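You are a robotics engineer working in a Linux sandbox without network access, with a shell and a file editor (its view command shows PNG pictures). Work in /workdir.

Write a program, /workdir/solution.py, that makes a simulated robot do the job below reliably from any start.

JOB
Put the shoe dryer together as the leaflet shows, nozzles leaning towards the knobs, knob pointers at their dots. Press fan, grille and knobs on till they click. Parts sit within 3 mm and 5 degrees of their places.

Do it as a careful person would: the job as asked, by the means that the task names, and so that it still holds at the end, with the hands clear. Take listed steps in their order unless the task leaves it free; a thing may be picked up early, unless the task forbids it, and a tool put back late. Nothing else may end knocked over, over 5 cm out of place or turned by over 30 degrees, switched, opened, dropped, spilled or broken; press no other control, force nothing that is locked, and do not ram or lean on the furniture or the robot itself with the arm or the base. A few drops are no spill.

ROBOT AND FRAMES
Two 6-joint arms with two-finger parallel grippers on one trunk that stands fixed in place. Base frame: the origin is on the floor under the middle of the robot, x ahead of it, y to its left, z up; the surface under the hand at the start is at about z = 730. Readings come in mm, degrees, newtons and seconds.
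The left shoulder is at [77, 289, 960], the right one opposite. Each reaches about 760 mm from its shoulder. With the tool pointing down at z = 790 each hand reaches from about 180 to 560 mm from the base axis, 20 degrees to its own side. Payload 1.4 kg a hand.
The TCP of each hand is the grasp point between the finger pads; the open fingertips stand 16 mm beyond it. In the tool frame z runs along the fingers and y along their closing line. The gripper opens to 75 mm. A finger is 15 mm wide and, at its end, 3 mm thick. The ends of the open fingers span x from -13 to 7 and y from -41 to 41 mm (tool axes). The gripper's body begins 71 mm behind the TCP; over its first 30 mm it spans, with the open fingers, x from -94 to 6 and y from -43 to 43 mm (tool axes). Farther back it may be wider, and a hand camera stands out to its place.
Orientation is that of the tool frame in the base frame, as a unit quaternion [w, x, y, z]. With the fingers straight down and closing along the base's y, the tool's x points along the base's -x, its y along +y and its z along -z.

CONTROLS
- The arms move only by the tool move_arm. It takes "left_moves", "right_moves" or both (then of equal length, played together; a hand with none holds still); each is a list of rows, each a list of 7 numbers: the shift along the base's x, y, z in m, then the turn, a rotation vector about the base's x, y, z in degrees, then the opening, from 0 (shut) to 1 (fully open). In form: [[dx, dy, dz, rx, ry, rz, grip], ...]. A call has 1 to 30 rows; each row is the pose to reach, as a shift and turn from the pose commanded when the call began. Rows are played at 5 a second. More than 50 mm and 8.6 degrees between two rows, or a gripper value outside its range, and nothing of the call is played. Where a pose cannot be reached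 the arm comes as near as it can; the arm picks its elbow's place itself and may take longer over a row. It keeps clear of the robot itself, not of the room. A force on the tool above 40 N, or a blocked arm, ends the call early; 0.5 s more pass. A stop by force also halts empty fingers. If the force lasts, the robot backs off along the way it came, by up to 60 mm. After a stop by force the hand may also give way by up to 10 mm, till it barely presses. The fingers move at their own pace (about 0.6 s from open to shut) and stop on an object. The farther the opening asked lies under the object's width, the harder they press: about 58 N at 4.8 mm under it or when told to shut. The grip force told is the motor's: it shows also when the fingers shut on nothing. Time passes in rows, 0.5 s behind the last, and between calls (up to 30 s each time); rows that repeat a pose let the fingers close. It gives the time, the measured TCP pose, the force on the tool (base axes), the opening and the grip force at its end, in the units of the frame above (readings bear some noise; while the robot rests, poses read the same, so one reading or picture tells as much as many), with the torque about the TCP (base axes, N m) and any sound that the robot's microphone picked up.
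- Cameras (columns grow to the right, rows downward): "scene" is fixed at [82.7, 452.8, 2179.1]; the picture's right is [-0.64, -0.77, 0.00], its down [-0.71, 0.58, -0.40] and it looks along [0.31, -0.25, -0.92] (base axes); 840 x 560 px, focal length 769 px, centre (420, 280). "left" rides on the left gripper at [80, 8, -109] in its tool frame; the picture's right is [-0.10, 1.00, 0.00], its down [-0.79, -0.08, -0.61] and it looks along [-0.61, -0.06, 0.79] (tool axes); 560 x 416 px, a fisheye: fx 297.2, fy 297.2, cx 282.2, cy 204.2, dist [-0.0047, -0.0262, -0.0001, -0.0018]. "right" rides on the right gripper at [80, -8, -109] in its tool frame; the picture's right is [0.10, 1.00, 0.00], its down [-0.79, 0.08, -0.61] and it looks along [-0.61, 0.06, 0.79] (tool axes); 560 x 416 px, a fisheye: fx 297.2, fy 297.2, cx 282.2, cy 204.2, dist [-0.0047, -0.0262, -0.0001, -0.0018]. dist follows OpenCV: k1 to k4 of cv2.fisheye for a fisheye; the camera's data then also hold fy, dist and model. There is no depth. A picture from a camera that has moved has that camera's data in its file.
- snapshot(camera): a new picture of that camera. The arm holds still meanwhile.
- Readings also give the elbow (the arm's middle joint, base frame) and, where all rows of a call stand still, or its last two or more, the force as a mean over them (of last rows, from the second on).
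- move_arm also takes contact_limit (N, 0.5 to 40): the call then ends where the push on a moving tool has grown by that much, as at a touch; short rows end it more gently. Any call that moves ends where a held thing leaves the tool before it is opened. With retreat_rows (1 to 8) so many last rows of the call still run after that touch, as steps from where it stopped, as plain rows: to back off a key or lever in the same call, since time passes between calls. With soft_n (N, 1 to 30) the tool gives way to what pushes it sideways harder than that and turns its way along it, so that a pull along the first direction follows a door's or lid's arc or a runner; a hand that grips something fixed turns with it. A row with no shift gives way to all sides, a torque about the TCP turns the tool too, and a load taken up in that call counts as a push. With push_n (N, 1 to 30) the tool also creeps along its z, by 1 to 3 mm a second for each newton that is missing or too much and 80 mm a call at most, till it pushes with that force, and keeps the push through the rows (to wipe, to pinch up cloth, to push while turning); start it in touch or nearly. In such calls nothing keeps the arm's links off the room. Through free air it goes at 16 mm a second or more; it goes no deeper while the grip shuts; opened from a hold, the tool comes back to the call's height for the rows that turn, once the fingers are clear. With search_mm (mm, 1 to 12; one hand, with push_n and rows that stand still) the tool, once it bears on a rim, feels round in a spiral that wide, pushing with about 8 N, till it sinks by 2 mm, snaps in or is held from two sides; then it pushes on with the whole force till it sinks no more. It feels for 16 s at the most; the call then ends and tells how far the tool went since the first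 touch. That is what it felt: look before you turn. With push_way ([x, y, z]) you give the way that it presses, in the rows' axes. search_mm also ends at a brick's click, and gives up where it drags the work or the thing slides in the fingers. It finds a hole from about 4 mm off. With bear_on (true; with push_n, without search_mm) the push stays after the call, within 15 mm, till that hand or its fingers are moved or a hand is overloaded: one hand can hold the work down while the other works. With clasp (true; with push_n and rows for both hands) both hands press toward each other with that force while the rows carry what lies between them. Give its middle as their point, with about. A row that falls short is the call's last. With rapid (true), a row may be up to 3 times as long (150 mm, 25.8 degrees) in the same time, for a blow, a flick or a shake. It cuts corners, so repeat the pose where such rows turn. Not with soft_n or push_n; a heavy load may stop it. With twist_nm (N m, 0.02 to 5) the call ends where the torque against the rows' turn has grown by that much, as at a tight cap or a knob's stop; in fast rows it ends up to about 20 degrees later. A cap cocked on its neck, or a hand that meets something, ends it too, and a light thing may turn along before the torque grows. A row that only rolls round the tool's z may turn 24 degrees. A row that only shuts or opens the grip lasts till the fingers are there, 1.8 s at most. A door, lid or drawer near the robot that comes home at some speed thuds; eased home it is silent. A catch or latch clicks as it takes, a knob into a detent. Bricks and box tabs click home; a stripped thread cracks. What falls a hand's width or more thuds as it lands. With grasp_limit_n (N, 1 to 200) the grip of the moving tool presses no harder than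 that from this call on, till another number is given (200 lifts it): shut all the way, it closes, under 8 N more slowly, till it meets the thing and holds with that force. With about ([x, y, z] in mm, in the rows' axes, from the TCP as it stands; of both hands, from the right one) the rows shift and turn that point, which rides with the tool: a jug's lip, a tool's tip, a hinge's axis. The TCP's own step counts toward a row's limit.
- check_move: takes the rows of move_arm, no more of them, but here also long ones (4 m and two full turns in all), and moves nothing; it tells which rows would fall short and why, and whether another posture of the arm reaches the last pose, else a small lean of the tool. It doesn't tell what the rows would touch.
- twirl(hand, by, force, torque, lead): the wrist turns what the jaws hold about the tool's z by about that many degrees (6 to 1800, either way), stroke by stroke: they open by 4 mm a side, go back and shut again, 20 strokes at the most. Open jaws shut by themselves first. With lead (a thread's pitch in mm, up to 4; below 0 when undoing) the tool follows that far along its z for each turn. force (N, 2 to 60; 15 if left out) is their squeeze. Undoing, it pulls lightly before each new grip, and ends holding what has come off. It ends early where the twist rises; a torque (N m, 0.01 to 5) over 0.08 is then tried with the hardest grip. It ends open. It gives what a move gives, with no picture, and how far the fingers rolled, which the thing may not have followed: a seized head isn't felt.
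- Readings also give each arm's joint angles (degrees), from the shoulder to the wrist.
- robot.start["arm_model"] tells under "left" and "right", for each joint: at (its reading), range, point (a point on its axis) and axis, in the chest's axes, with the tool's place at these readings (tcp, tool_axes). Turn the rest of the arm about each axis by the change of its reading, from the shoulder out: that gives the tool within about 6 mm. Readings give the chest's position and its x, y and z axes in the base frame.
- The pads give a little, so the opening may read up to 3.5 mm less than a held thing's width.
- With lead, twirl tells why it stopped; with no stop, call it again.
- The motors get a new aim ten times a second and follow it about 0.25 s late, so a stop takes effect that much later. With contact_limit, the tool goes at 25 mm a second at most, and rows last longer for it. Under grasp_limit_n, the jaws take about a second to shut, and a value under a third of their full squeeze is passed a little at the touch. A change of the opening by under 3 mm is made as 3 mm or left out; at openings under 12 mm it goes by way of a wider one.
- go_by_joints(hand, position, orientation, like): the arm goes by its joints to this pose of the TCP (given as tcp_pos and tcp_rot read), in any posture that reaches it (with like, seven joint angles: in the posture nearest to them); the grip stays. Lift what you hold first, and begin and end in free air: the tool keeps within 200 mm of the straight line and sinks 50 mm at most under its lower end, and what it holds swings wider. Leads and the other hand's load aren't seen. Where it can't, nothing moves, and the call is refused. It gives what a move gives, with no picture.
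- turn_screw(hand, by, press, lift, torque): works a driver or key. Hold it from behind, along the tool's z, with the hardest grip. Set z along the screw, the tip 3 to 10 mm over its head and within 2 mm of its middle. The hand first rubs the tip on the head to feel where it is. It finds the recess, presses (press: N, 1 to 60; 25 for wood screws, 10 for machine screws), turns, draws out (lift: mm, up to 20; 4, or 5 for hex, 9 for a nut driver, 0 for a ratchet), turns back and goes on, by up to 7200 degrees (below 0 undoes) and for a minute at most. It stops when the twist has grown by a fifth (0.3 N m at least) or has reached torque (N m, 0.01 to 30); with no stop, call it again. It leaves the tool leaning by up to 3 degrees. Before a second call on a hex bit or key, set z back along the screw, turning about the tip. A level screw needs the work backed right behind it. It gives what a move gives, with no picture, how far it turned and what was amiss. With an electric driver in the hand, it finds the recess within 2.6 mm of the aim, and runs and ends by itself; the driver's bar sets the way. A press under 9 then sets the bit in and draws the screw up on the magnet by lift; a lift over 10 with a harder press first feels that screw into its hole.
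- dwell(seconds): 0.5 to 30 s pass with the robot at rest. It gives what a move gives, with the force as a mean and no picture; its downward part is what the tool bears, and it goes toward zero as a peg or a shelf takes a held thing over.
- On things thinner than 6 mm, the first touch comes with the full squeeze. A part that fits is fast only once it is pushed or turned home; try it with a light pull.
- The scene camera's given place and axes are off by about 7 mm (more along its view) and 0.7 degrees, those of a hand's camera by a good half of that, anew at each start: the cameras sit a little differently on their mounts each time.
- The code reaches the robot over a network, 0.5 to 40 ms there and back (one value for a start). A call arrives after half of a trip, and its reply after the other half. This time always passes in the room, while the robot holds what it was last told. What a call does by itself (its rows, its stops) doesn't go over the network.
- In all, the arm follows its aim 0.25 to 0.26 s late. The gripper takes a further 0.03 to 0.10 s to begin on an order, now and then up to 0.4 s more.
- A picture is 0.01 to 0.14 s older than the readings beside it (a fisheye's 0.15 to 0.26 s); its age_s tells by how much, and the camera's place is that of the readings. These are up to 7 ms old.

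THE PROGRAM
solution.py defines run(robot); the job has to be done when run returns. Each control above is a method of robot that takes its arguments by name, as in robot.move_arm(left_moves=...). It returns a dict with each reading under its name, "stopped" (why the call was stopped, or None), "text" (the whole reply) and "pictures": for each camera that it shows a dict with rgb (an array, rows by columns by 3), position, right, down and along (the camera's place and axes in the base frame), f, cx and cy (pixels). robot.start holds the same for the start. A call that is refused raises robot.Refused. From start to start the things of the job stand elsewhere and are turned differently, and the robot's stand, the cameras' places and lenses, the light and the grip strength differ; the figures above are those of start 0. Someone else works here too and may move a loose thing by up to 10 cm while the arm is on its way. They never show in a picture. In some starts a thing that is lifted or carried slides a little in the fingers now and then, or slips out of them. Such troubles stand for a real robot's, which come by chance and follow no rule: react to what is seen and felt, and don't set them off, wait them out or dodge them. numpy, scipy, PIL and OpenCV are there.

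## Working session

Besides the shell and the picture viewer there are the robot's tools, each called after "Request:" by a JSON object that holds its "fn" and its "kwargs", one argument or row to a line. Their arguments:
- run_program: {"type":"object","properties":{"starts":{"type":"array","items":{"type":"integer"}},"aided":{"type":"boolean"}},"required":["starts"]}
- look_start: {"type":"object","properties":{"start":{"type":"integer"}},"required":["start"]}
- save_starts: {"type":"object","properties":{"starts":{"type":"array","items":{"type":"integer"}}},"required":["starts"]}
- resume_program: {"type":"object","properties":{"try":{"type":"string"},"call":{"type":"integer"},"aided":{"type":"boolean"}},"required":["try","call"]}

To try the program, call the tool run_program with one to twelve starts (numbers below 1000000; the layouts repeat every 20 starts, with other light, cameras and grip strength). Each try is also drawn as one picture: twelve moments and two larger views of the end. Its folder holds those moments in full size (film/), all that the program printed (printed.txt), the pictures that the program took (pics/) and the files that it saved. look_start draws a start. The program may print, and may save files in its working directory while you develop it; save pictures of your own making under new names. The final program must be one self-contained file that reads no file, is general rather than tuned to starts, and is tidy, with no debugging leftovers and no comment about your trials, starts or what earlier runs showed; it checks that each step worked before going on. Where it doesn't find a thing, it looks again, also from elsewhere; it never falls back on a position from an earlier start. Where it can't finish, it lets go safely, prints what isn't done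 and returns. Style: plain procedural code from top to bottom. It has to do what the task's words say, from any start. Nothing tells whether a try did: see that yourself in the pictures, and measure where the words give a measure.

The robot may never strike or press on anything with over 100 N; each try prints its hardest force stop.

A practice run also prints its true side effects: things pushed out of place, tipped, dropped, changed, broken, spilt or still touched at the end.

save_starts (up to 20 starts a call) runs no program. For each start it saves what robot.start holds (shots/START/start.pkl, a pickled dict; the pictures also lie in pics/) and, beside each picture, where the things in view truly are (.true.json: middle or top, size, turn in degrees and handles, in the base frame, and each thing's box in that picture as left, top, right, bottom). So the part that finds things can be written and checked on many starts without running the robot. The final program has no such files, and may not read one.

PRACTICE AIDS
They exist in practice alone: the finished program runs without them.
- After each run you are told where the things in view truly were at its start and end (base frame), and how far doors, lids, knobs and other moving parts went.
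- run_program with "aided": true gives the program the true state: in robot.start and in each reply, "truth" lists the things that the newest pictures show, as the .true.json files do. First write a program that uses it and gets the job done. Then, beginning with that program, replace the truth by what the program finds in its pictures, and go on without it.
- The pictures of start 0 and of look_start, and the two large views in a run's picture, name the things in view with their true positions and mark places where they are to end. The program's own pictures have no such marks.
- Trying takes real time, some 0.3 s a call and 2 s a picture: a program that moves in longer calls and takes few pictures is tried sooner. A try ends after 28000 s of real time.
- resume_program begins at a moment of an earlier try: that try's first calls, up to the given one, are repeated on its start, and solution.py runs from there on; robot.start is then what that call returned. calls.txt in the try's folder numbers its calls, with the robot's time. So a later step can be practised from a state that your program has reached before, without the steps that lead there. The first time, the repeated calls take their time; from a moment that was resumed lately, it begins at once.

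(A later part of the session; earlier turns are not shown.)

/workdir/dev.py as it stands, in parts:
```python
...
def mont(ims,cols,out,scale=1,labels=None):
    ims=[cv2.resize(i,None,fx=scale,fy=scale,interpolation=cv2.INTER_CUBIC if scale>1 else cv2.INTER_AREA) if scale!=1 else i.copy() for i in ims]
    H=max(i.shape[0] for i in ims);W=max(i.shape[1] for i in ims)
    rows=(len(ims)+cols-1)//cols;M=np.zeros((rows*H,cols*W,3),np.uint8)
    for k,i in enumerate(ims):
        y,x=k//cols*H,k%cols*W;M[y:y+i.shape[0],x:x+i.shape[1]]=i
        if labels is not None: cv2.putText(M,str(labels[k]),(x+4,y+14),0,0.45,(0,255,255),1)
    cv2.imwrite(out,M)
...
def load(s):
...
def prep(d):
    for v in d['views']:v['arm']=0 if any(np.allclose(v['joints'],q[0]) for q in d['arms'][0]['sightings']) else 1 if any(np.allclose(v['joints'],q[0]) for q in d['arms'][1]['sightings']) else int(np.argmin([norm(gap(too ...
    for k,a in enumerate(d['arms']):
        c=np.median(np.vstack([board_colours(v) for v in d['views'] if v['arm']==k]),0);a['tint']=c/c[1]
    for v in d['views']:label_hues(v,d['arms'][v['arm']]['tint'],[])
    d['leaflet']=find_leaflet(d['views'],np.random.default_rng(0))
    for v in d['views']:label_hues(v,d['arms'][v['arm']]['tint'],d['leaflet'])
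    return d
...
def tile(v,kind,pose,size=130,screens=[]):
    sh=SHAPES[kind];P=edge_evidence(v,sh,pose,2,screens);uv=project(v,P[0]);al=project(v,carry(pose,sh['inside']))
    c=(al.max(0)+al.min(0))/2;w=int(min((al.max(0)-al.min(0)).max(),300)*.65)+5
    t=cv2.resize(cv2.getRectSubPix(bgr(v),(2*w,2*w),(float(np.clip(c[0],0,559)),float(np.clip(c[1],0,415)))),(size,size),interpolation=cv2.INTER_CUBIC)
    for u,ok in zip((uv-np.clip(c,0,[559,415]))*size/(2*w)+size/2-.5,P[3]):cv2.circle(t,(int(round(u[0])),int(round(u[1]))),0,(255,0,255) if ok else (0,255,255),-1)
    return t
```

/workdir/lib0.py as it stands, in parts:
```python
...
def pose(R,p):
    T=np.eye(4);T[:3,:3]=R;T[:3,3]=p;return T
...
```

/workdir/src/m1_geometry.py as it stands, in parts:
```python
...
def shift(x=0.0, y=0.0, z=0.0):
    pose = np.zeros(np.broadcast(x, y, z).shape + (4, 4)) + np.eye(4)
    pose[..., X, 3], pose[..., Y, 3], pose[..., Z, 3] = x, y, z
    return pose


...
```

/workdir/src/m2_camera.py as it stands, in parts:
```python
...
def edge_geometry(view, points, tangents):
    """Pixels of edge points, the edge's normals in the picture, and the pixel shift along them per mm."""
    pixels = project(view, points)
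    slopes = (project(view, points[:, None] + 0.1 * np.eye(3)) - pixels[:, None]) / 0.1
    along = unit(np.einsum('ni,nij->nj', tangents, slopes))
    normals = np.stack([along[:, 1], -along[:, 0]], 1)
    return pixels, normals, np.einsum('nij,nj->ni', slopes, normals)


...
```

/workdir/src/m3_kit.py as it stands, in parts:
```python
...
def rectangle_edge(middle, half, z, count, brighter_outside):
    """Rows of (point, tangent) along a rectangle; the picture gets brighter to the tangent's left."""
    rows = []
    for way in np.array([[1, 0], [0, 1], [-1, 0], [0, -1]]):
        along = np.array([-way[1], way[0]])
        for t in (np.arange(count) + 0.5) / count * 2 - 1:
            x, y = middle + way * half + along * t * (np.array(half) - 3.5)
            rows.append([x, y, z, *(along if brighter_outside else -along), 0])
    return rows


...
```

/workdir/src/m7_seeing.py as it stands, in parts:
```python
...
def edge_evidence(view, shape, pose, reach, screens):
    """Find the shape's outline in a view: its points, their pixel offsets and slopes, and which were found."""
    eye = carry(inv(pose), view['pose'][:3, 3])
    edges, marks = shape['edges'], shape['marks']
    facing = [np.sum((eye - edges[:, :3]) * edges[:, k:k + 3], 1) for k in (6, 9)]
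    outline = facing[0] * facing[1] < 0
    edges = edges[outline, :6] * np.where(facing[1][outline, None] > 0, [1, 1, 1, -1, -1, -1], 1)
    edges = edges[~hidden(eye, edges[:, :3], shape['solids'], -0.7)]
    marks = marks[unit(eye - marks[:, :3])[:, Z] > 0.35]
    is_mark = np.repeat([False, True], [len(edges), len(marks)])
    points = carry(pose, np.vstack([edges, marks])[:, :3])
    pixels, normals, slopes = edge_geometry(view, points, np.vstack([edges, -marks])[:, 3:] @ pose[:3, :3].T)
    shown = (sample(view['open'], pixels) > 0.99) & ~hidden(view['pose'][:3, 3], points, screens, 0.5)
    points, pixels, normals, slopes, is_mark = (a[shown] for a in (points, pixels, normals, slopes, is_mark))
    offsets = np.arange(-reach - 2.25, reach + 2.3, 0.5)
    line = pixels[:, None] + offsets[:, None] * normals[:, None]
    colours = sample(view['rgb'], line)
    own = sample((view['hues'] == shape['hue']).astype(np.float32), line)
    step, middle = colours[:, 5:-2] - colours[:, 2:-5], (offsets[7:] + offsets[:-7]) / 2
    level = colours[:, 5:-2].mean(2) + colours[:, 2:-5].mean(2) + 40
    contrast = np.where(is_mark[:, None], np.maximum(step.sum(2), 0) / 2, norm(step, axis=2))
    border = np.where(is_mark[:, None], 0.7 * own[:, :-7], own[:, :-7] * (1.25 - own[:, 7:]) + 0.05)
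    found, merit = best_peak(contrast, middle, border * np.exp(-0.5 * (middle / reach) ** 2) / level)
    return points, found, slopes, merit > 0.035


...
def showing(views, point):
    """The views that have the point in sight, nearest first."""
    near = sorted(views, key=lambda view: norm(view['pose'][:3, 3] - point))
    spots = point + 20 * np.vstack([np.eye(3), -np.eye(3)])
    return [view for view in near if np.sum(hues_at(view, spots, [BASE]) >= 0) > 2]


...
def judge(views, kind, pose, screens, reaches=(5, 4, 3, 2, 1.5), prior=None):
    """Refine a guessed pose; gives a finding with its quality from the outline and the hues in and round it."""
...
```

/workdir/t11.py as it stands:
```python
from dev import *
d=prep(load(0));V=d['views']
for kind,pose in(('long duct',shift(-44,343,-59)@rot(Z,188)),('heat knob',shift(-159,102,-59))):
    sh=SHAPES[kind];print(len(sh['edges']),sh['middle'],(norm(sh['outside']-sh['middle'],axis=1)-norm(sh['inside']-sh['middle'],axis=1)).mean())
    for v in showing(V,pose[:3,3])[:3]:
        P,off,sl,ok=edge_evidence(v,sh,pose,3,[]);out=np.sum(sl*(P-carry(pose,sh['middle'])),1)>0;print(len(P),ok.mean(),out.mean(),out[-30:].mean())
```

```bash
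cd /workdir; sed -i 's/normals = np.stack(\[along\[:, 1\], -along\[:, 0\]\], 1)/normals = np.stack([-along[:, 1], along[:, 0]], 1)/' src/m2_camera.py; sed -i '/normals, slopes = -normals, -slopes/d' src/m3_kit.py; sed -i 's/np.vstack(\[edges, -marks\])/np.vstack([edges, marks])/' src/m7_seeing.py; sed -i "s/to the tangent's left/to the tangent's right/" src/m3_kit.py; python3 t11.py; python3 t10.py 0 12 2>&1 | tail -30
```

```text
670 [-0.75 -0.2  50.08] 8.501632202685542
156 0.5833333333333334 0.8910256410256411 0.43333333333333335
152 0.8881578947368421 0.9276315789473685 0.7333333333333333
129 0.6666666666666666 0.875968992248062 0.4666666666666667
256 [-0.04 -0.59  8.51] 11.08862723661259
44 0.9772727272727273 1.0 1.0
44 1.0 1.0 1.0
34 0.9117647058823529 1.0 1.0
start 0 time 21 n 14
  nozzle      q 0.79 fit 0.49 c [  33. -347.  -14.] tilt 1 err [-0.8 -0.1  1.6] 0
  long duct   q 0.78 fit 0.49 c [-44. 343.  -6.] tilt 0 err [-0.   0.1  2. ] 0
  nozzle      q 0.72 fit 0.39 c [ -48. -271.  -15.] tilt 1 err [-0.1 -0.5  1.1] 0
  dust filter q 0.66 fit 0.48 c [-145. -355.  -51.] tilt 2 err [0.5 0.2 0.9] 0
  long duct   q 0.65 fit 0.41 c [ 99. 388.  -7.] tilt 0 err [0.2 0.4 1.4] 0
  short duct  q 0.62 fit 0.40 c [-188.  213.  -19.] tilt 0 err [0.1 0.1 1.4] 0
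  MISSED long duct [216. 117. -51.] 88
  MISSED long duct [204.  66. -56.] 90
  MISSED short duct [-92. 240. -20.] 0
  mean [0.12 0.14 1.15] sd [0.38 0.39 0.43] q [0.62 0.81]
start 12 time 21 n 14
  short duct  q 0.80 fit 0.55 c [188.  97. -56.] tilt 91 err [ 1.6 -0.7  0.4] 90
  grille      q 0.73 fit 0.49 c [-164.  183.  -46.] tilt 0 NO TRUTH
  nozzle      q 0.73 fit 0.48 c [  15. -189.  -12.] tilt 7 err [-0.2 -0.5  1.7] 6
  long duct   q 0.65 fit 0.44 c [171.  45. -18.] tilt 0 err [0.3 0.  1.3] 0
  long duct   q 0.65 fit 0.40 c [ 45. 262. -29.] tilt 75 err [0.2 0.4 1.6] 76
  cartridge   q 0.65 fit 0.41 c [-160.  267.  -37.] tilt 179 err [-0.4  0.   0.4] 0
  long duct   q 0.63 fit 0.37 c [ 10. 334. -16.] tilt 55 err [0.3 0.3 1.6] 56
  cartridge   q 0.57 fit 0.40 c [-55. 308. -36.] tilt 2 err [0.5 0.6 0.7] 0
  MISSED long duct [-55. 483. -52.] 90
  MISSED short duct [204. 226. -56.] 90
  MISSED dust filter [-181. -368.  -52.] 0
  mean [ 0.35 -0.08  1.11] sd [0.46 0.38 0.51] q [0.57 0.8 ]
```

```bash
cd /workdir; cat > t11.py <<'EOF'
from dev import *
d=prep(load(0));V=d['views'];ims=[]
for kind,pose in(('long duct',shift(-44,343,-59)@rot(Z,188)),('short duct',shift(-92,240,-59)@rot(Z,46)),('nozzle',shift(-48,-270,-59)@rot(Z,42)@shift(14)),('dust filter',shift(-146,-355,-59)),('cartridge',shift(29,346,-59)@rot(Z,89))):
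    W=showing(V,pose[:3,3])[:7];f=judge(W,kind,pose,FIXTURES);print(kind,f['fit'],f['quality'],gap(pose,f['pose']))
    for v in W:ims.append(tile(v,kind,f['pose'],210,FIXTURES))
    ims+=[ims[-1]*0]*(7-len(W))
mont(ims,7,'tmp/a.png')
EOF
python3 t11.py
```

```text
long duct 0.4852066185244487 0.7653926085599826 [ 0.18  0.05  1.56 -0.05 -0.2   1.07]
short duct 0.31723882866398334 0.4341836725671673 [ 0.24  1.4   1.07  0.93 -0.26  0.85]
nozzle 0.4015482478355692 0.7134186272090004 [-0.44 -0.11  1.48 -0.33  0.43  1.1 ]
dust filter 0.5002737894130006 0.686373143590714 [ 0.32 -0.09  1.13 -1.14  1.91 -0.09]
cartridge 0.6305474385939941 0.9093859147601232 [-0.42  1.18  0.89  1.79  0.49  0.38]
```

View /workdir/tmp/a.png

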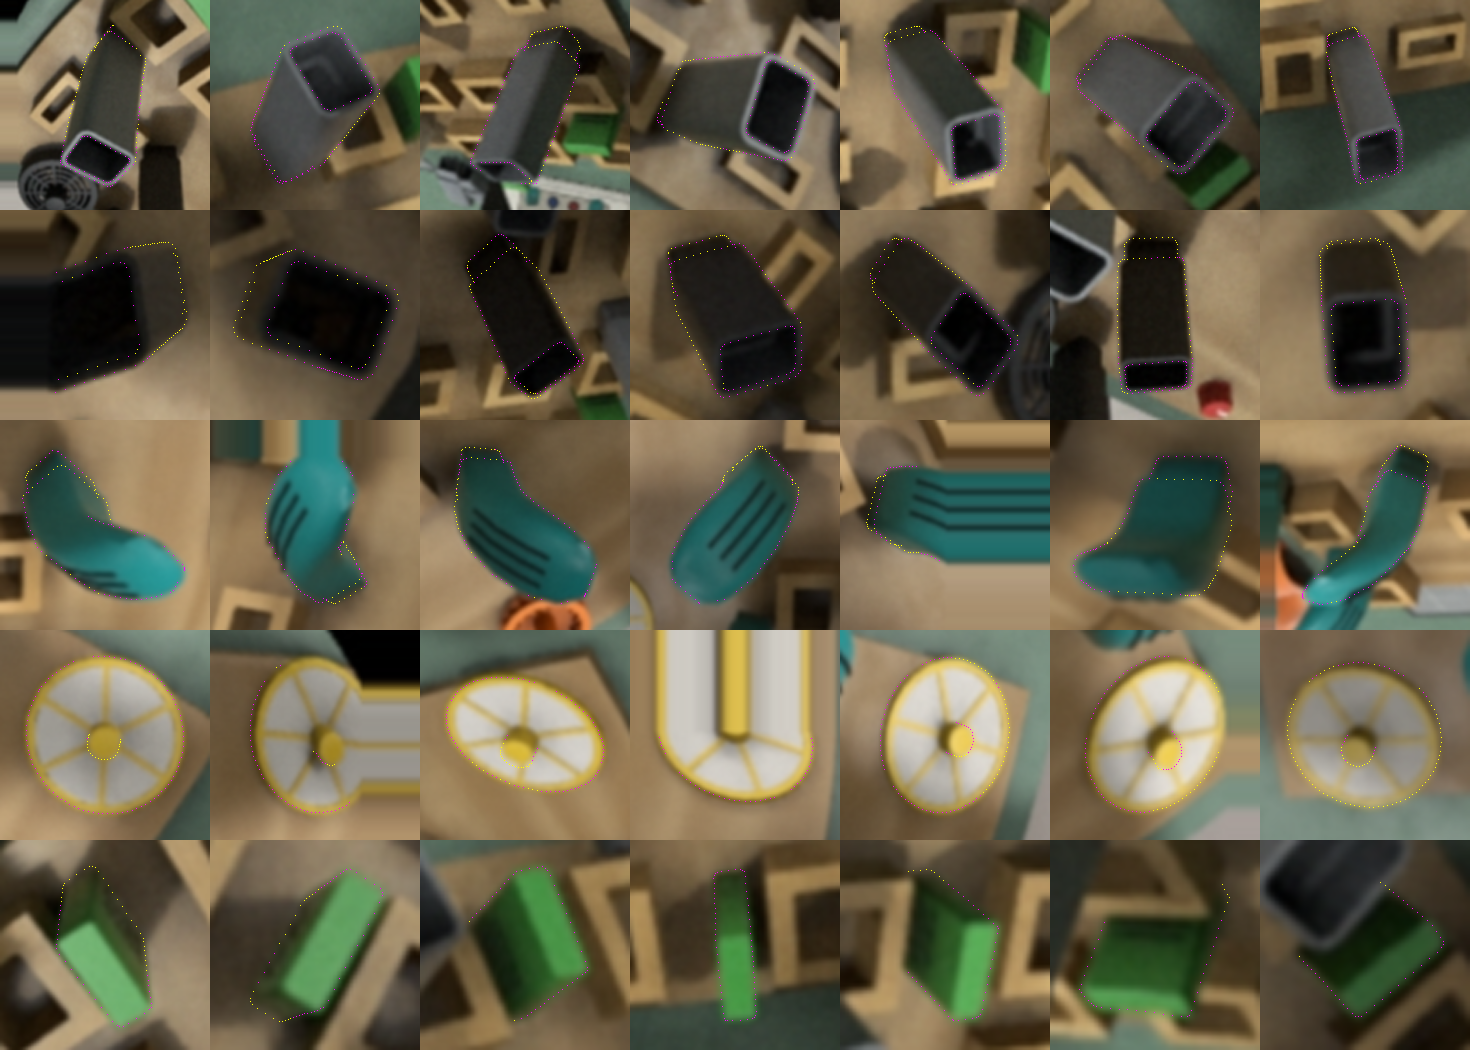

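```bash
cd /workdir && ls && wc -l src/*.py && cat src/m1_geometry.py src/m2_camera.py
```

```text
__pycache__
ba.py
ba1.py
ba2.py
cal6.py
dev.py
dyn1.py
geo1.py
kin1.py
kin2.py
kin3.py
lib0.py
mont.py
pics
rec.py
runs
shape1.py
shape2.py
shape3.py
shots
sil.py
solution.py
src
start0
t1.py
t10.py
t11.py
t2.py
t3.py
t4.py
t5.py
t6.py
t7.py
t8.py
t9.py
tmp
   96 src/m1_geometry.py
   91 src/m2_camera.py
  101 src/m3_kit.py
  180 src/m4_arm.py
   93 src/m5_shapes.py
  193 src/m6_travel.py
  266 src/m7_seeing.py
 1020 total
"""Put the shoe dryer together with two arms and their hand cameras.

Lengths are in mm, angles in degrees, poses are 4 x 4 matrices. All work is done in the kit frame:
its origin is the middle of the top of the dryer's base, x points away from the knobs, z up.
"""
import cv2
import numpy as np
from scipy.ndimage import gaussian_filter
from scipy.optimize import least_squares
from scipy.spatial.transform import Rotation

inv = np.linalg.inv
norm = np.linalg.norm
X, Y, Z = 0, 1, 2


# ---------------------------------------------------------------- geometry

def rot(axis, degrees):
    angle = np.radians(degrees)
    i, j = (axis + 1) % 3, (axis + 2) % 3
    pose = np.zeros(np.shape(angle) + (4, 4)) + np.eye(4)
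    pose[..., i, i] = pose[..., j, j] = np.cos(angle)
    pose[..., j, i], pose[..., i, j] = np.sin(angle), -np.sin(angle)
    return pose


def shift(x=0.0, y=0.0, z=0.0):
    pose = np.zeros(np.broadcast(x, y, z).shape + (4, 4)) + np.eye(4)
    pose[..., X, 3], pose[..., Y, 3], pose[..., Z, 3] = x, y, z
    return pose


def frame(axes, origin):
    pose = np.eye(4)
    pose[:3, :3], pose[:3, 3] = axes, origin
    return pose


def unit(vectors):
    return vectors / (norm(vectors, axis=-1, keepdims=True) + 1e-12)


def carry(pose, points):
    """Points given in a frame, expressed in the frame's parent."""
    return np.asarray(points) @ np.swapaxes(pose[..., :3, :3], -1, -2) + (
        pose[:3, 3] if pose.ndim == 2 else pose[..., None, :3, 3])


def nudge(pose, step):
    """The pose shifted by step[:3] and turned about its own origin by step[3:], in the parent's axes."""
    turn = cv2.Rodrigues(np.radians(np.asarray(step[3:], float)))[0]
    return frame(turn @ pose[:3, :3], pose[:3, 3] + step[:3])


def gap(start, end):
    """The step that nudges start into end; either may be a stack of poses."""
    turn = Rotation.from_matrix(end[..., :3, :3] @ np.swapaxes(start[..., :3, :3], -1, -2))
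    return np.concatenate([end[..., :3, 3] - start[..., :3, 3], np.degrees(turn.as_rotvec())], -1)


def angle_between(a, b):
    return np.degrees(np.arccos(np.clip(np.sum(unit(a) * unit(b), -1), -1, 1)))


def solid(x, y, half_x, half_y, bottom, top, corner=0.0):
    """An upright prism with rounded corners: (pose of its middle, half sizes, corner radius)."""
    return shift(x, y, (bottom + top) / 2), np.array([half_x, half_y, (top - bottom) / 2]), corner


def moved(pose, solids):
    return [(pose @ middle, half, corner) for middle, half, corner in solids]


def distance_to(body, points):
    """Signed distance of points from one solid."""
    middle, half, corner = body
    beyond = np.abs((points - middle[:3, 3]) @ middle[:3, :3]) - half + [corner, corner, 0]
    x, y, z = beyond[..., X], beyond[..., Y], beyond[..., Z]
    flat = np.hypot(np.maximum(x, 0), np.maximum(y, 0)) + np.minimum(np.maximum(x, y), 0) - corner
    return np.hypot(np.maximum(flat, 0), np.maximum(z, 0)) + np.minimum(np.maximum(flat, z), 0)


def hidden(eye, points, solids, grow=0.0):
    """Which points lie behind one of the solids, seen from the eye."""
    if not solids or not len(points):
        return np.zeros(len(points), bool)
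    into = inv(np.array([body[0] for body in solids]))
    half = np.array([body[1] - [0.2 * body[2], 0.2 * body[2], 0] for body in solids])[:, None] + grow
    start = carry(into, [eye])
    way = carry(into, points) - start + 1e-9
    low, high = (-half - start) / way, (half - start) / way
    enter, leave = np.minimum(low, high).max(-1), np.maximum(low, high).min(-1)
    return ((enter < leave) & (enter < 1) & (leave > 0)).any(0)


# ---------------------------------------------------------------- cameras

FINGER_Z = np.array([16, 0, -20, -40, -53.5, -68])
FINGER_FRONT = np.array([5.9, 6.3, 7.2, 7.4, 8.2, 5.0])
FINGER_BACK = np.array([-5.7, -19.6, -37.3, -56.4, -93, -88])
FINGER_INNER = np.array([0.1, 0.1, 1.3, 2.6, 2.0, 2.0])
FINGER_OUTER = np.array([3, 5, 10.3, 19, 23.8, 24])


def project(view, points):
    """Pixels of kit-frame points in a fisheye picture."""
    local = (points - view['pose'][:3, 3]) @ view['pose'][:3, :3]
    off_axis = np.hypot(local[..., X], local[..., Y]) + 1e-9
    angle = np.arctan2(off_axis, local[..., Z])
    k, square = view['dist'], np.minimum(angle, 1.3) ** 2
    scale = angle * (1 + square * (k[0] + square * (k[1] + square * (k[2] + square * k[3])))) / off_axis
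    return view['centre'] + view['focal'] * local[..., :2] * scale[..., None]


def sample(image, pixels):
    """Interpolated values of an image at pixels of any shape."""
    flat = pixels.reshape(-1, 2).astype(np.float32)
    width = min(max(len(flat), 1), 4096)
    grid = np.resize(flat, (-(-max(len(flat), 1) // width), width, 2))
    values = cv2.remap(image, grid, None, cv2.INTER_LINEAR)
    return values.reshape((-1,) + image.shape[2:])[:len(flat)].reshape(pixels.shape[:-1] + image.shape[2:])


def fill_hull(image, pixels, value=1):
    hull = cv2.convexHull(np.round(np.clip(pixels, -2000, 2000) * 8).astype(np.int32))
    cv2.fillConvexPoly(image, hull, value, shift=3)


def open_area(view, tool, width):
    """An image that is 1 where the picture shows the room, and 0 on the gripper and at the lens's rim."""
    height, columns = view['rgb'].shape[:2]
    covered = np.zeros((height, columns), np.uint8)
    for side in (1, -1):
        corners = np.array([[[x[k], side * (width / 2 + y[k]), FINGER_Z[k]] for x in (FINGER_FRONT, FINGER_BACK)
                             for y in (FINGER_INNER, FINGER_OUTER)] for k in range(len(FINGER_Z))])
        for k in range(len(corners) - 1):
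            fill_hull(covered, project(view, carry(tool, corners[k:k + 2].reshape(-1, 3))))
    plate = [[x, y, z] for x in (-94, -40, 8) for y in (-50, -25, 0, 25, 50) for z in (-53, -84)]
    fill_hull(covered, project(view, carry(tool, plate)))
    covered[int(0.84 * height):] = 1
    covered = cv2.dilate(covered, np.ones((9, 9), np.uint8))
    rows, cols = np.indices(covered.shape)
    covered[np.hypot(cols - view['centre'][0], rows - view['centre'][1]) > 0.98 * view['focal'][0]] = 1
    covered[:3], covered[:, :3], covered[:, -3:] = 1, 1, 1
    return (1 - covered).astype(np.float32)


def edge_geometry(view, points, tangents):
    """Pixels of edge points, the edge's normals in the picture, and the pixel shift along them per mm."""
    pixels = project(view, points)
    slopes = (project(view, points[:, None] + 0.1 * np.eye(3)) - pixels[:, None]) / 0.1
    along = unit(np.einsum('ni,nij->nj', tangents, slopes))
    normals = np.stack([-along[:, 1], along[:, 0]], 1)
    return pixels, normals, np.einsum('nij,nj->ni', slopes, normals)


def best_peak(strength, offsets, preference):
    """Sub-pixel place and height of the preferred local maximum in each row of strength."""
    before, middle, after = strength[:, :-2], strength[:, 1:-1], strength[:, 2:]
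    merit = middle * preference[..., 1:-1] * ((middle >= before) & (middle > after))
    pick = np.arange(len(merit)), merit.argmax(1)
    bend = np.minimum(before[pick] - 2 * middle[pick] + after[pick], -1e-6)
    fine = np.clip((before[pick] - after[pick]) / (2 * bend), -1, 1) * (offsets[1] - offsets[0])
    return offsets[1:-1][pick[1]] + fine, merit[pick]


def motion_rows(points, slopes, pivot):
    """How each edge point's pixel offset changes with a nudge about the pivot."""
    return np.hstack([slopes, np.radians(np.cross(points - pivot, slopes))])


def robust_step(rows, offsets, scale, prior, prior_step):
    """The nudge that best explains the offsets, pulled towards prior_step; also its information matrix."""
    step = np.zeros(6)
    for _ in range(4):
        weights = 1 / (1 + ((offsets - rows @ step) / scale) ** 2) / scale ** 2
        information = (rows.T * weights) @ rows / 6
        step = np.linalg.solve(information + prior, (rows.T * weights) @ offsets / 6 + prior @ prior_step)
    return step, information


def spread(mm, degrees):
    """Information matrix of a pose known to so many mm and degrees."""
    return np.diag(1 / np.concatenate([np.broadcast_to(mm, 3), np.broadcast_to(degrees, 3)]) ** 2)
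```

```bash
cd /workdir && cat src/m3_kit.py src/m4_arm.py
```

```text
# ---------------------------------------------------------------- the base and its board

TABLE, BOARD = -70.0, -59.0
BASE_HALF = (85, 140)
WELL_X, WELL_RADIUS = 21, 38.7
SOCKETS = [(x, y) for x in (49, -49) for y in (98, -98)]
SLOTS = [(17, 58), (17, -58)]
SHAFTS = {'heat knob': (-57, 32), 'timer knob': (-57, -32)}
HOLDERS = [(x, y) for x in (-6, 79) for y in (195, 270, 345)] + [(x, y) for x in (-6, 89) for y in (-215, -340)]
HOLDER_TOP, HOLDER_OUTER, HOLDER_INNER = -38, (21.3, 25.3), (11.65, 15.66)
CRADLES = [(-106, 280.5), (-106, 345.7)]
CRADLE_TOP, CRADLE_OUTER, CRADLE_INNER = -46, (26.2, 14.5), (18.8, 6.6)
BOARD_MIDDLE, BOARD_HALF = (-35, 0), (160, 390)


def rectangle_edge(middle, half, z, count, brighter_outside):
    """Rows of (point, tangent) along a rectangle; the picture gets brighter to the tangent's right."""
    rows = []
    for way in np.array([[1, 0], [0, 1], [-1, 0], [0, -1]]):
        along = np.array([-way[1], way[0]])
        for t in (np.arange(count) + 0.5) / count * 2 - 1:
            x, y = middle + way * half + along * t * (np.array(half) - 3.5)
            rows.append([x, y, z, *(along if brighter_outside else -along), 0])
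    return rows


def circle_edge(middle, radius, count, brighter_outside):
    sense = 1 if brighter_outside else -1
    return [[middle[0] + radius * np.cos(t), middle[1] + radius * np.sin(t), 0, -sense * np.sin(t), sense * np.cos(t), 0]
            for t in np.arange(count) * 2 * np.pi / count]


def kit_edges():
    rows = circle_edge((WELL_X, 0), WELL_RADIUS, 32, True) + rectangle_edge(BOARD_MIDDLE, BOARD_HALF, BOARD, 24, False)
    for socket in SOCKETS:
        rows += rectangle_edge(socket, (11.15, 15.15), 0, 4, True)
    for slot in SLOTS:
        rows += rectangle_edge(slot, (18.2, 6.2), 0, 4, True)
    for x, y in SHAFTS.values():
        rows += circle_edge((x, y), 14.35, 16, False) + circle_edge((x, y), 16.5, 16, True)
        rows += circle_edge((x + 21, y), 2.3, 4, True)
    for places, top, outer, inner in ((HOLDERS, HOLDER_TOP, HOLDER_OUTER, HOLDER_INNER),
                                      (CRADLES, CRADLE_TOP, CRADLE_OUTER, CRADLE_INNER)):
        for place in places:
            rows += rectangle_edge(place, outer, top, 3, False) + rectangle_edge(place, inner, top, 3, True)
    return np.array(rows)


KIT_EDGES = kit_edges()
BASE = solid(0, 0, *BASE_HALF, BOARD, 0, 20)
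GROUND = [solid(0, 0, 2000, 2000, TABLE - 300, TABLE), solid(*BOARD_MIDDLE, *BOARD_HALF, TABLE, BOARD)]
FIXTURES = ([BASE] + [solid(*at, *HOLDER_OUTER, BOARD, HOLDER_TOP) for at in HOLDERS]
            + [solid(*at, *CRADLE_OUTER, BOARD, CRADLE_TOP) for at in CRADLES])


def find_base(view):
    """Camera pose from matching the pattern of the base's top in the picture, and the match's quality."""
    cell, size = 2.0, 170
    x, y = (np.indices((2 * size + 1, 2 * size + 1)) - size) * cell
    pixels = project(view, np.stack([x, y, 0 * x], -1))
    seen = sample(view['open'], pixels) > 0.99
    top = sample(view['rgb'].min(2), pixels)
    top = np.where(seen, top, np.percentile(top[seen], 75)).astype(np.float32)
    holes = [solid(*at, 11, 15, -9, 9) for at in SOCKETS] + [solid(*at, 18, 6, -9, 9) for at in SLOTS]
    holes.append(solid(WELL_X, 0, WELL_RADIUS, WELL_RADIUS, -9, 9, WELL_RADIUS))
    x, y = (np.indices((105, 161)) - np.array([52, 80])[:, None, None]) * cell
    best = -1, view['pose']
    for yaw in range(-12, 13, 3):
        for scale in (0.88, 0.94, 1, 1.06, 1.12):
            points = carry(rot(Z, -yaw), np.stack([x, y, 0 * x - 1], -1)) / scale
            pattern = (distance_to(BASE, points) < 0) & np.all([distance_to(hole, points) > 0 for hole in holes], 0)
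            _, score, _, (column, row) = cv2.minMaxLoc(
                cv2.matchTemplate(top, pattern.astype(np.float32), cv2.TM_CCOEFF_NORMED))
            if score > best[0]:
                pose = rot(Z, -yaw) @ shift(-(row + 52 - size) * cell, -(column + 80 - size) * cell) @ view['pose']
                pose[:3, 3] /= scale
                best = score, pose
    return best[1], best[0]


def fit_camera(view, reaches, screens):
    """Move the view's pose until the kit's edges fall on the picture's; gives information and edges matched."""
    start, prior = view['pose'], spread(15, 4)
    edges = KIT_EDGES[~hidden(start[:3, 3], KIT_EDGES[:, :3], screens, 2)]
    edges = edges[(edges[:, Z] == 0) | ~hidden(start[:3, 3], edges[:, :3], [BASE], 2)]
    for reach in reaches:
        pixels, normals, slopes = edge_geometry(view, edges[:, :3], edges[:, 3:])
        offsets = np.arange(-reach - 1.25, reach + 1.3, 0.5)
        colours = sample(view['rgb'], pixels[:, None] + offsets[:, None] * normals[:, None])
        profile = np.where(edges[:, Z, None] == 0, colours.min(2), colours[..., 0])
        offsets = (offsets[3:] + offsets[:-3]) / 2
        found, strength = best_peak(profile[:, 3:] - profile[:, :-3], offsets, np.exp(-0.5 * (offsets / reach) ** 2))
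        in_view = sample(view['open'], pixels) > 0.99
        use = in_view & (strength > 7)
        rows = -motion_rows(edges[use, :3], slopes[use], view['pose'][:3, 3])
        step, information = robust_step(rows, found[use], reach / 4, prior, gap(view['pose'], start))
        view['pose'] = nudge(view['pose'], step)
    matched = int(np.sum(np.abs(found[use] - rows @ step) < 0.5))
    return information, matched, matched / max(in_view.sum(), 1)


# ---------------------------------------------------------------- the arms

SIDES = {'left': 1, 'right': -1}
JOINT_LOW = np.array([-148, -88, 34, -88, -88, -118.0])
JOINT_HIGH = np.array([148, 118, 175, 88, 88, 118.0])
COLUMN = (60, 300, 960)
SHOULDER, UPPER_ARM, FOREARM, ELBOW_BEND, WRIST = 20, 264, 252.24, 13.76, 74
TCP = np.array([44, 0, 166.3])
FULL_OPENING = 75
DOWN = rot(Y, 180)
CALIBRATION_SPREAD = np.array([200, 200, 10, 0.5, 0.5, 3] + [3.0] * 6 + [3.0] * 3 + [0.35] * 3)
MODEL_ERROR = inv(spread(0.6, 0.13))


def links(side, joints):
    """Poses of the elbow, the wrist's two joints and the TCP in the robot's frame."""
    a = np.moveaxis(np.asarray(joints, float), -1, 0)
    elbow = (shift(COLUMN[X], side * COLUMN[Y], COLUMN[Z]) @ rot(Z, a[0]) @ shift(x=SHOULDER)
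             @ rot(Y, a[1]) @ shift(z=UPPER_ARM))
    wrist = elbow @ rot(Y, a[2] - ELBOW_BEND) @ shift(z=FOREARM)
    hand = wrist @ rot(Y, a[3] + ELBOW_BEND) @ shift(z=WRIST)
    return elbow, wrist, hand, hand @ rot(X, a[4]) @ rot(Z, a[5]) @ shift(*TCP)


def tool_pose(arm, joints):
    """Where the tool truly is in the kit frame when the joints read so."""
    return arm['root'] @ links(arm['side'], joints + arm['offsets'])[-1]


def solve_joints(side, poses):
    """Joint angles for tool poses in the robot's frame; NaN where the arm is too short."""
    hand = poses[..., :3, 3] - poses[..., :3, :3] @ TCP - np.multiply(COLUMN, [1, side, 1])
    yaw = np.degrees(np.arctan2(hand[..., Y], hand[..., X]))
    local = rot(Z, -yaw) @ poses
    pitch = np.arctan2(local[..., X, Z], local[..., Z, Z]) % (2 * np.pi)
    swing = -np.degrees(np.arcsin(np.clip(local[..., Y, Z], -1, 1)))
    roll = np.degrees(np.arctan2(local[..., Y, X], local[..., Y, Y]))
    out = np.hypot(hand[..., X], hand[..., Y]) - SHOULDER - WRIST * np.sin(pitch)
    up = hand[..., Z] - WRIST * np.cos(pitch)
    cosine = (out ** 2 + up ** 2 - UPPER_ARM ** 2 - FOREARM ** 2) / (2 * UPPER_ARM * FOREARM)
    bend = np.arccos(np.where(np.abs(cosine) < 1, cosine, np.nan))
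    lift = np.degrees(np.arctan2(out, up) - np.arctan2(FOREARM * np.sin(bend), UPPER_ARM + FOREARM * np.cos(bend)))
    elbow = np.degrees(bend) + ELBOW_BEND
    return np.stack([yaw, lift, elbow, np.degrees(pitch) - lift - elbow, swing, roll], -1)


def joints_for(arm, poses):
    """The joint readings that put the tool at these kit-frame poses."""
    return solve_joints(arm['side'], inv(arm['root']) @ poses) - arm['offsets']


def joint_room(arm, poses):
    """Degrees left to the nearest limit, for the joints as read and as they truly stand; -99 out of reach."""
    both = np.stack([joints_for(arm, poses), solve_joints(arm['side'], inv(arm['stand']) @ poses)])
    return np.nan_to_num(np.minimum(both - JOINT_LOW, JOINT_HIGH - both).min((0, -1)), nan=-99)


def note_readings(world, reply):
    for arm in world['arms']:
        hand, side = arm['name'], arm['side']
        q = reply[hand + '_joint angles']
        w, x, y, z = reply[hand + '_tcp_rot']
        arm['joints'] = np.array([-side * q[0], q[1], q[3], q[4], -side * (q[5] - 90), -side * q[6]])
        arm['read'] = frame(Rotation.from_quat([x, y, z, w]).as_matrix(), reply[hand + '_tcp_pos'])
        arm['width'] = reply[hand + '_gripper_width']
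        arm['force'] = np.array(reply[hand + '_ft_force'])
    return reply


def tool_now(arm):
    return tool_pose(arm, arm['joints']) @ inv(links(arm['side'], arm['joints'])[-1]) @ arm['read']


def camera_pose(picture):
    axes = np.transpose([picture['right'], picture['down'], picture['along']])
    return frame(Rotation.from_matrix(axes).as_matrix(), picture['position'])


def set_calibration(arm, values):
    arm['calibration'] = values
    arm['root'] = inv(nudge(arm['kit guess'], values[:6]))
    arm['offsets'] = values[6:12]
    arm['mount'] = nudge(arm['given mount'], values[12:])
    usual = np.array([-15 * arm['side'], 40, 80, 55, 0, 0])
    read = arm['root'] @ links(arm['side'], usual)[-1]
    arm['stand'] = shift(*gap(read, tool_pose(arm, usual))[:3]) @ arm['root']


def new_world(robot):
    world = {'robot': robot, 'arms': [{'name': hand, 'side': side} for hand, side in SIDES.items()], 'parts': [],
             'unseen': [], 'leaflet': [], 'random': np.random.default_rng(0)}
    note_readings(world, robot.start)
    for arm in world['arms']:
        arm['given mount'] = inv(arm['read']) @ camera_pose(robot.start['pictures'][arm['name']])
        arm['kit guess'] = shift(470, 0, 730 - TABLE)
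        arm['opening'], arm['sightings'], arm['held'] = FULL_OPENING, [], None
        set_calibration(arm, np.zeros(18))
    return world


def calibrate(arm):
    """Fit the arm's place, joint offsets and camera mount to the camera poses found from the kit's edges."""
    joints, rounding, seen, weights = (np.array(column) for column in zip(*arm['sightings'][-60:]))

    def misfit(values):
        set_calibration(arm, values)
        errors = np.einsum('nij,nj->ni', weights, gap(tool_pose(arm, joints) @ rounding @ arm['mount'], seen))
        errors /= (1 + np.sum(errors ** 2, 1, keepdims=True) / 25) ** 0.25
        return np.concatenate([errors.ravel(), values / CALIBRATION_SPREAD])

    set_calibration(arm, least_squares(misfit, arm['calibration'], x_scale=CALIBRATION_SPREAD, max_nfev=20).x)


def play(world, arm, joint_path, **options):
    """Send the arm through these joint readings, one row each."""
    poses = links(arm['side'], joint_path)[-1]
    return play_steps(world, arm, gap(links(arm['side'], arm['joints'])[-1], poses), **options)


def play_steps(world, arm, steps, **options):
    rows = [[*(step[:3] / 1000), *step[3:], arm['opening'] / FULL_OPENING] for step in np.asarray(steps, float)]
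    options[arm['name'] + '_moves'] = np.round(rows, 6).tolist()
    return note_readings(world, world['robot'].move_arm(**options))


def follow(world, arm, waypoints, pace=1.0, **options):
    """Go through joint waypoints, easing in and out. True if nothing stopped the arm."""
    corners = np.vstack([arm['joints'], waypoints])
    fine = np.vstack([corners[:1]] + [np.linspace(a, b, 41)[1:] for a, b in zip(corners, corners[1:])])
    poses = links(arm['side'], fine)[-1]
    steps = gap(poses[:-1], poses[1:])
    effort = np.max([norm(steps[:, :3], axis=1) / 42, norm(steps[:, 3:], axis=1) / 7.5,
                     np.abs(np.diff(fine, axis=0)).max(1) / 9], 0)
    covered = np.concatenate([[0], np.cumsum(effort + 1e-9)]) / pace
    count = int(covered[-1] + 2)
    speeds = np.minimum(np.minimum(np.arange(count) + 1.0, np.arange(count, 0, -1.0) - 0.3), 2)
    marks = np.cumsum(speeds) / speeds.sum() * covered[-1]
    path = np.transpose([np.interp(marks, covered, fine[:, k]) for k in range(6)])
    rows = links(arm['side'], np.vstack([path] + [path[-1:]] * 2))[-1]
    start = poses[0]
    for first in range(0, len(rows), 30):
        if play_steps(world, arm, gap(start, rows[first:first + 30]), **options)['stopped']:
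            return False
        start = rows[min(first + 29, len(rows) - 1)]
    return True


def set_opening(world, arm, opening, **options):
    arm['opening'] = float(np.clip(opening, 0, FULL_OPENING))
    return play_steps(world, arm, np.zeros((2, 6)), **options)


def take_view(world, arm):
    """A picture from the arm's camera, posed by the arm's calibration."""
    picture = world['robot'].snapshot(camera=arm['name'])['pictures'][arm['name']]
    rounding = inv(links(arm['side'], arm['joints'])[-1]) @ camera_pose(picture) @ inv(arm['given mount'])
    tool = tool_pose(arm, arm['joints']) @ rounding
    view = {'rgb': cv2.GaussianBlur(picture['rgb'].astype(np.float32), (0, 0), 0.6), 'pose': tool @ arm['mount'],
            'focal': np.array([picture['f'], picture['fy']]), 'centre': np.array([picture['cx'], picture['cy']]),
            'dist': picture['dist'], 'joints': arm['joints'], 'rounding': rounding}
    view['open'] = open_area(view, tool, arm['width'])
    return view


def anchor(arm, view, reaches, screens):
    """Fit the view to the kit's edges and, if they match, learn from it. True if they did."""
    expected = view['pose']
    information, matched, share = fit_camera(view, reaches, screens)
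    if matched < 40 or share < 0.4:
        view['pose'] = expected
        return False
    weights = np.linalg.cholesky(inv(inv(information + spread(15, 4)) + MODEL_ERROR)).T
    arm['sightings'].append((view['joints'], view['rounding'], view['pose'], weights))
    calibrate(arm)
    expected = tool_pose(arm, view['joints']) @ view['rounding'] @ arm['mount']
    step = np.linalg.solve(information + inv(MODEL_ERROR), information @ gap(expected, view['pose']))
    view['pose'] = nudge(expected, step)
    return True
```

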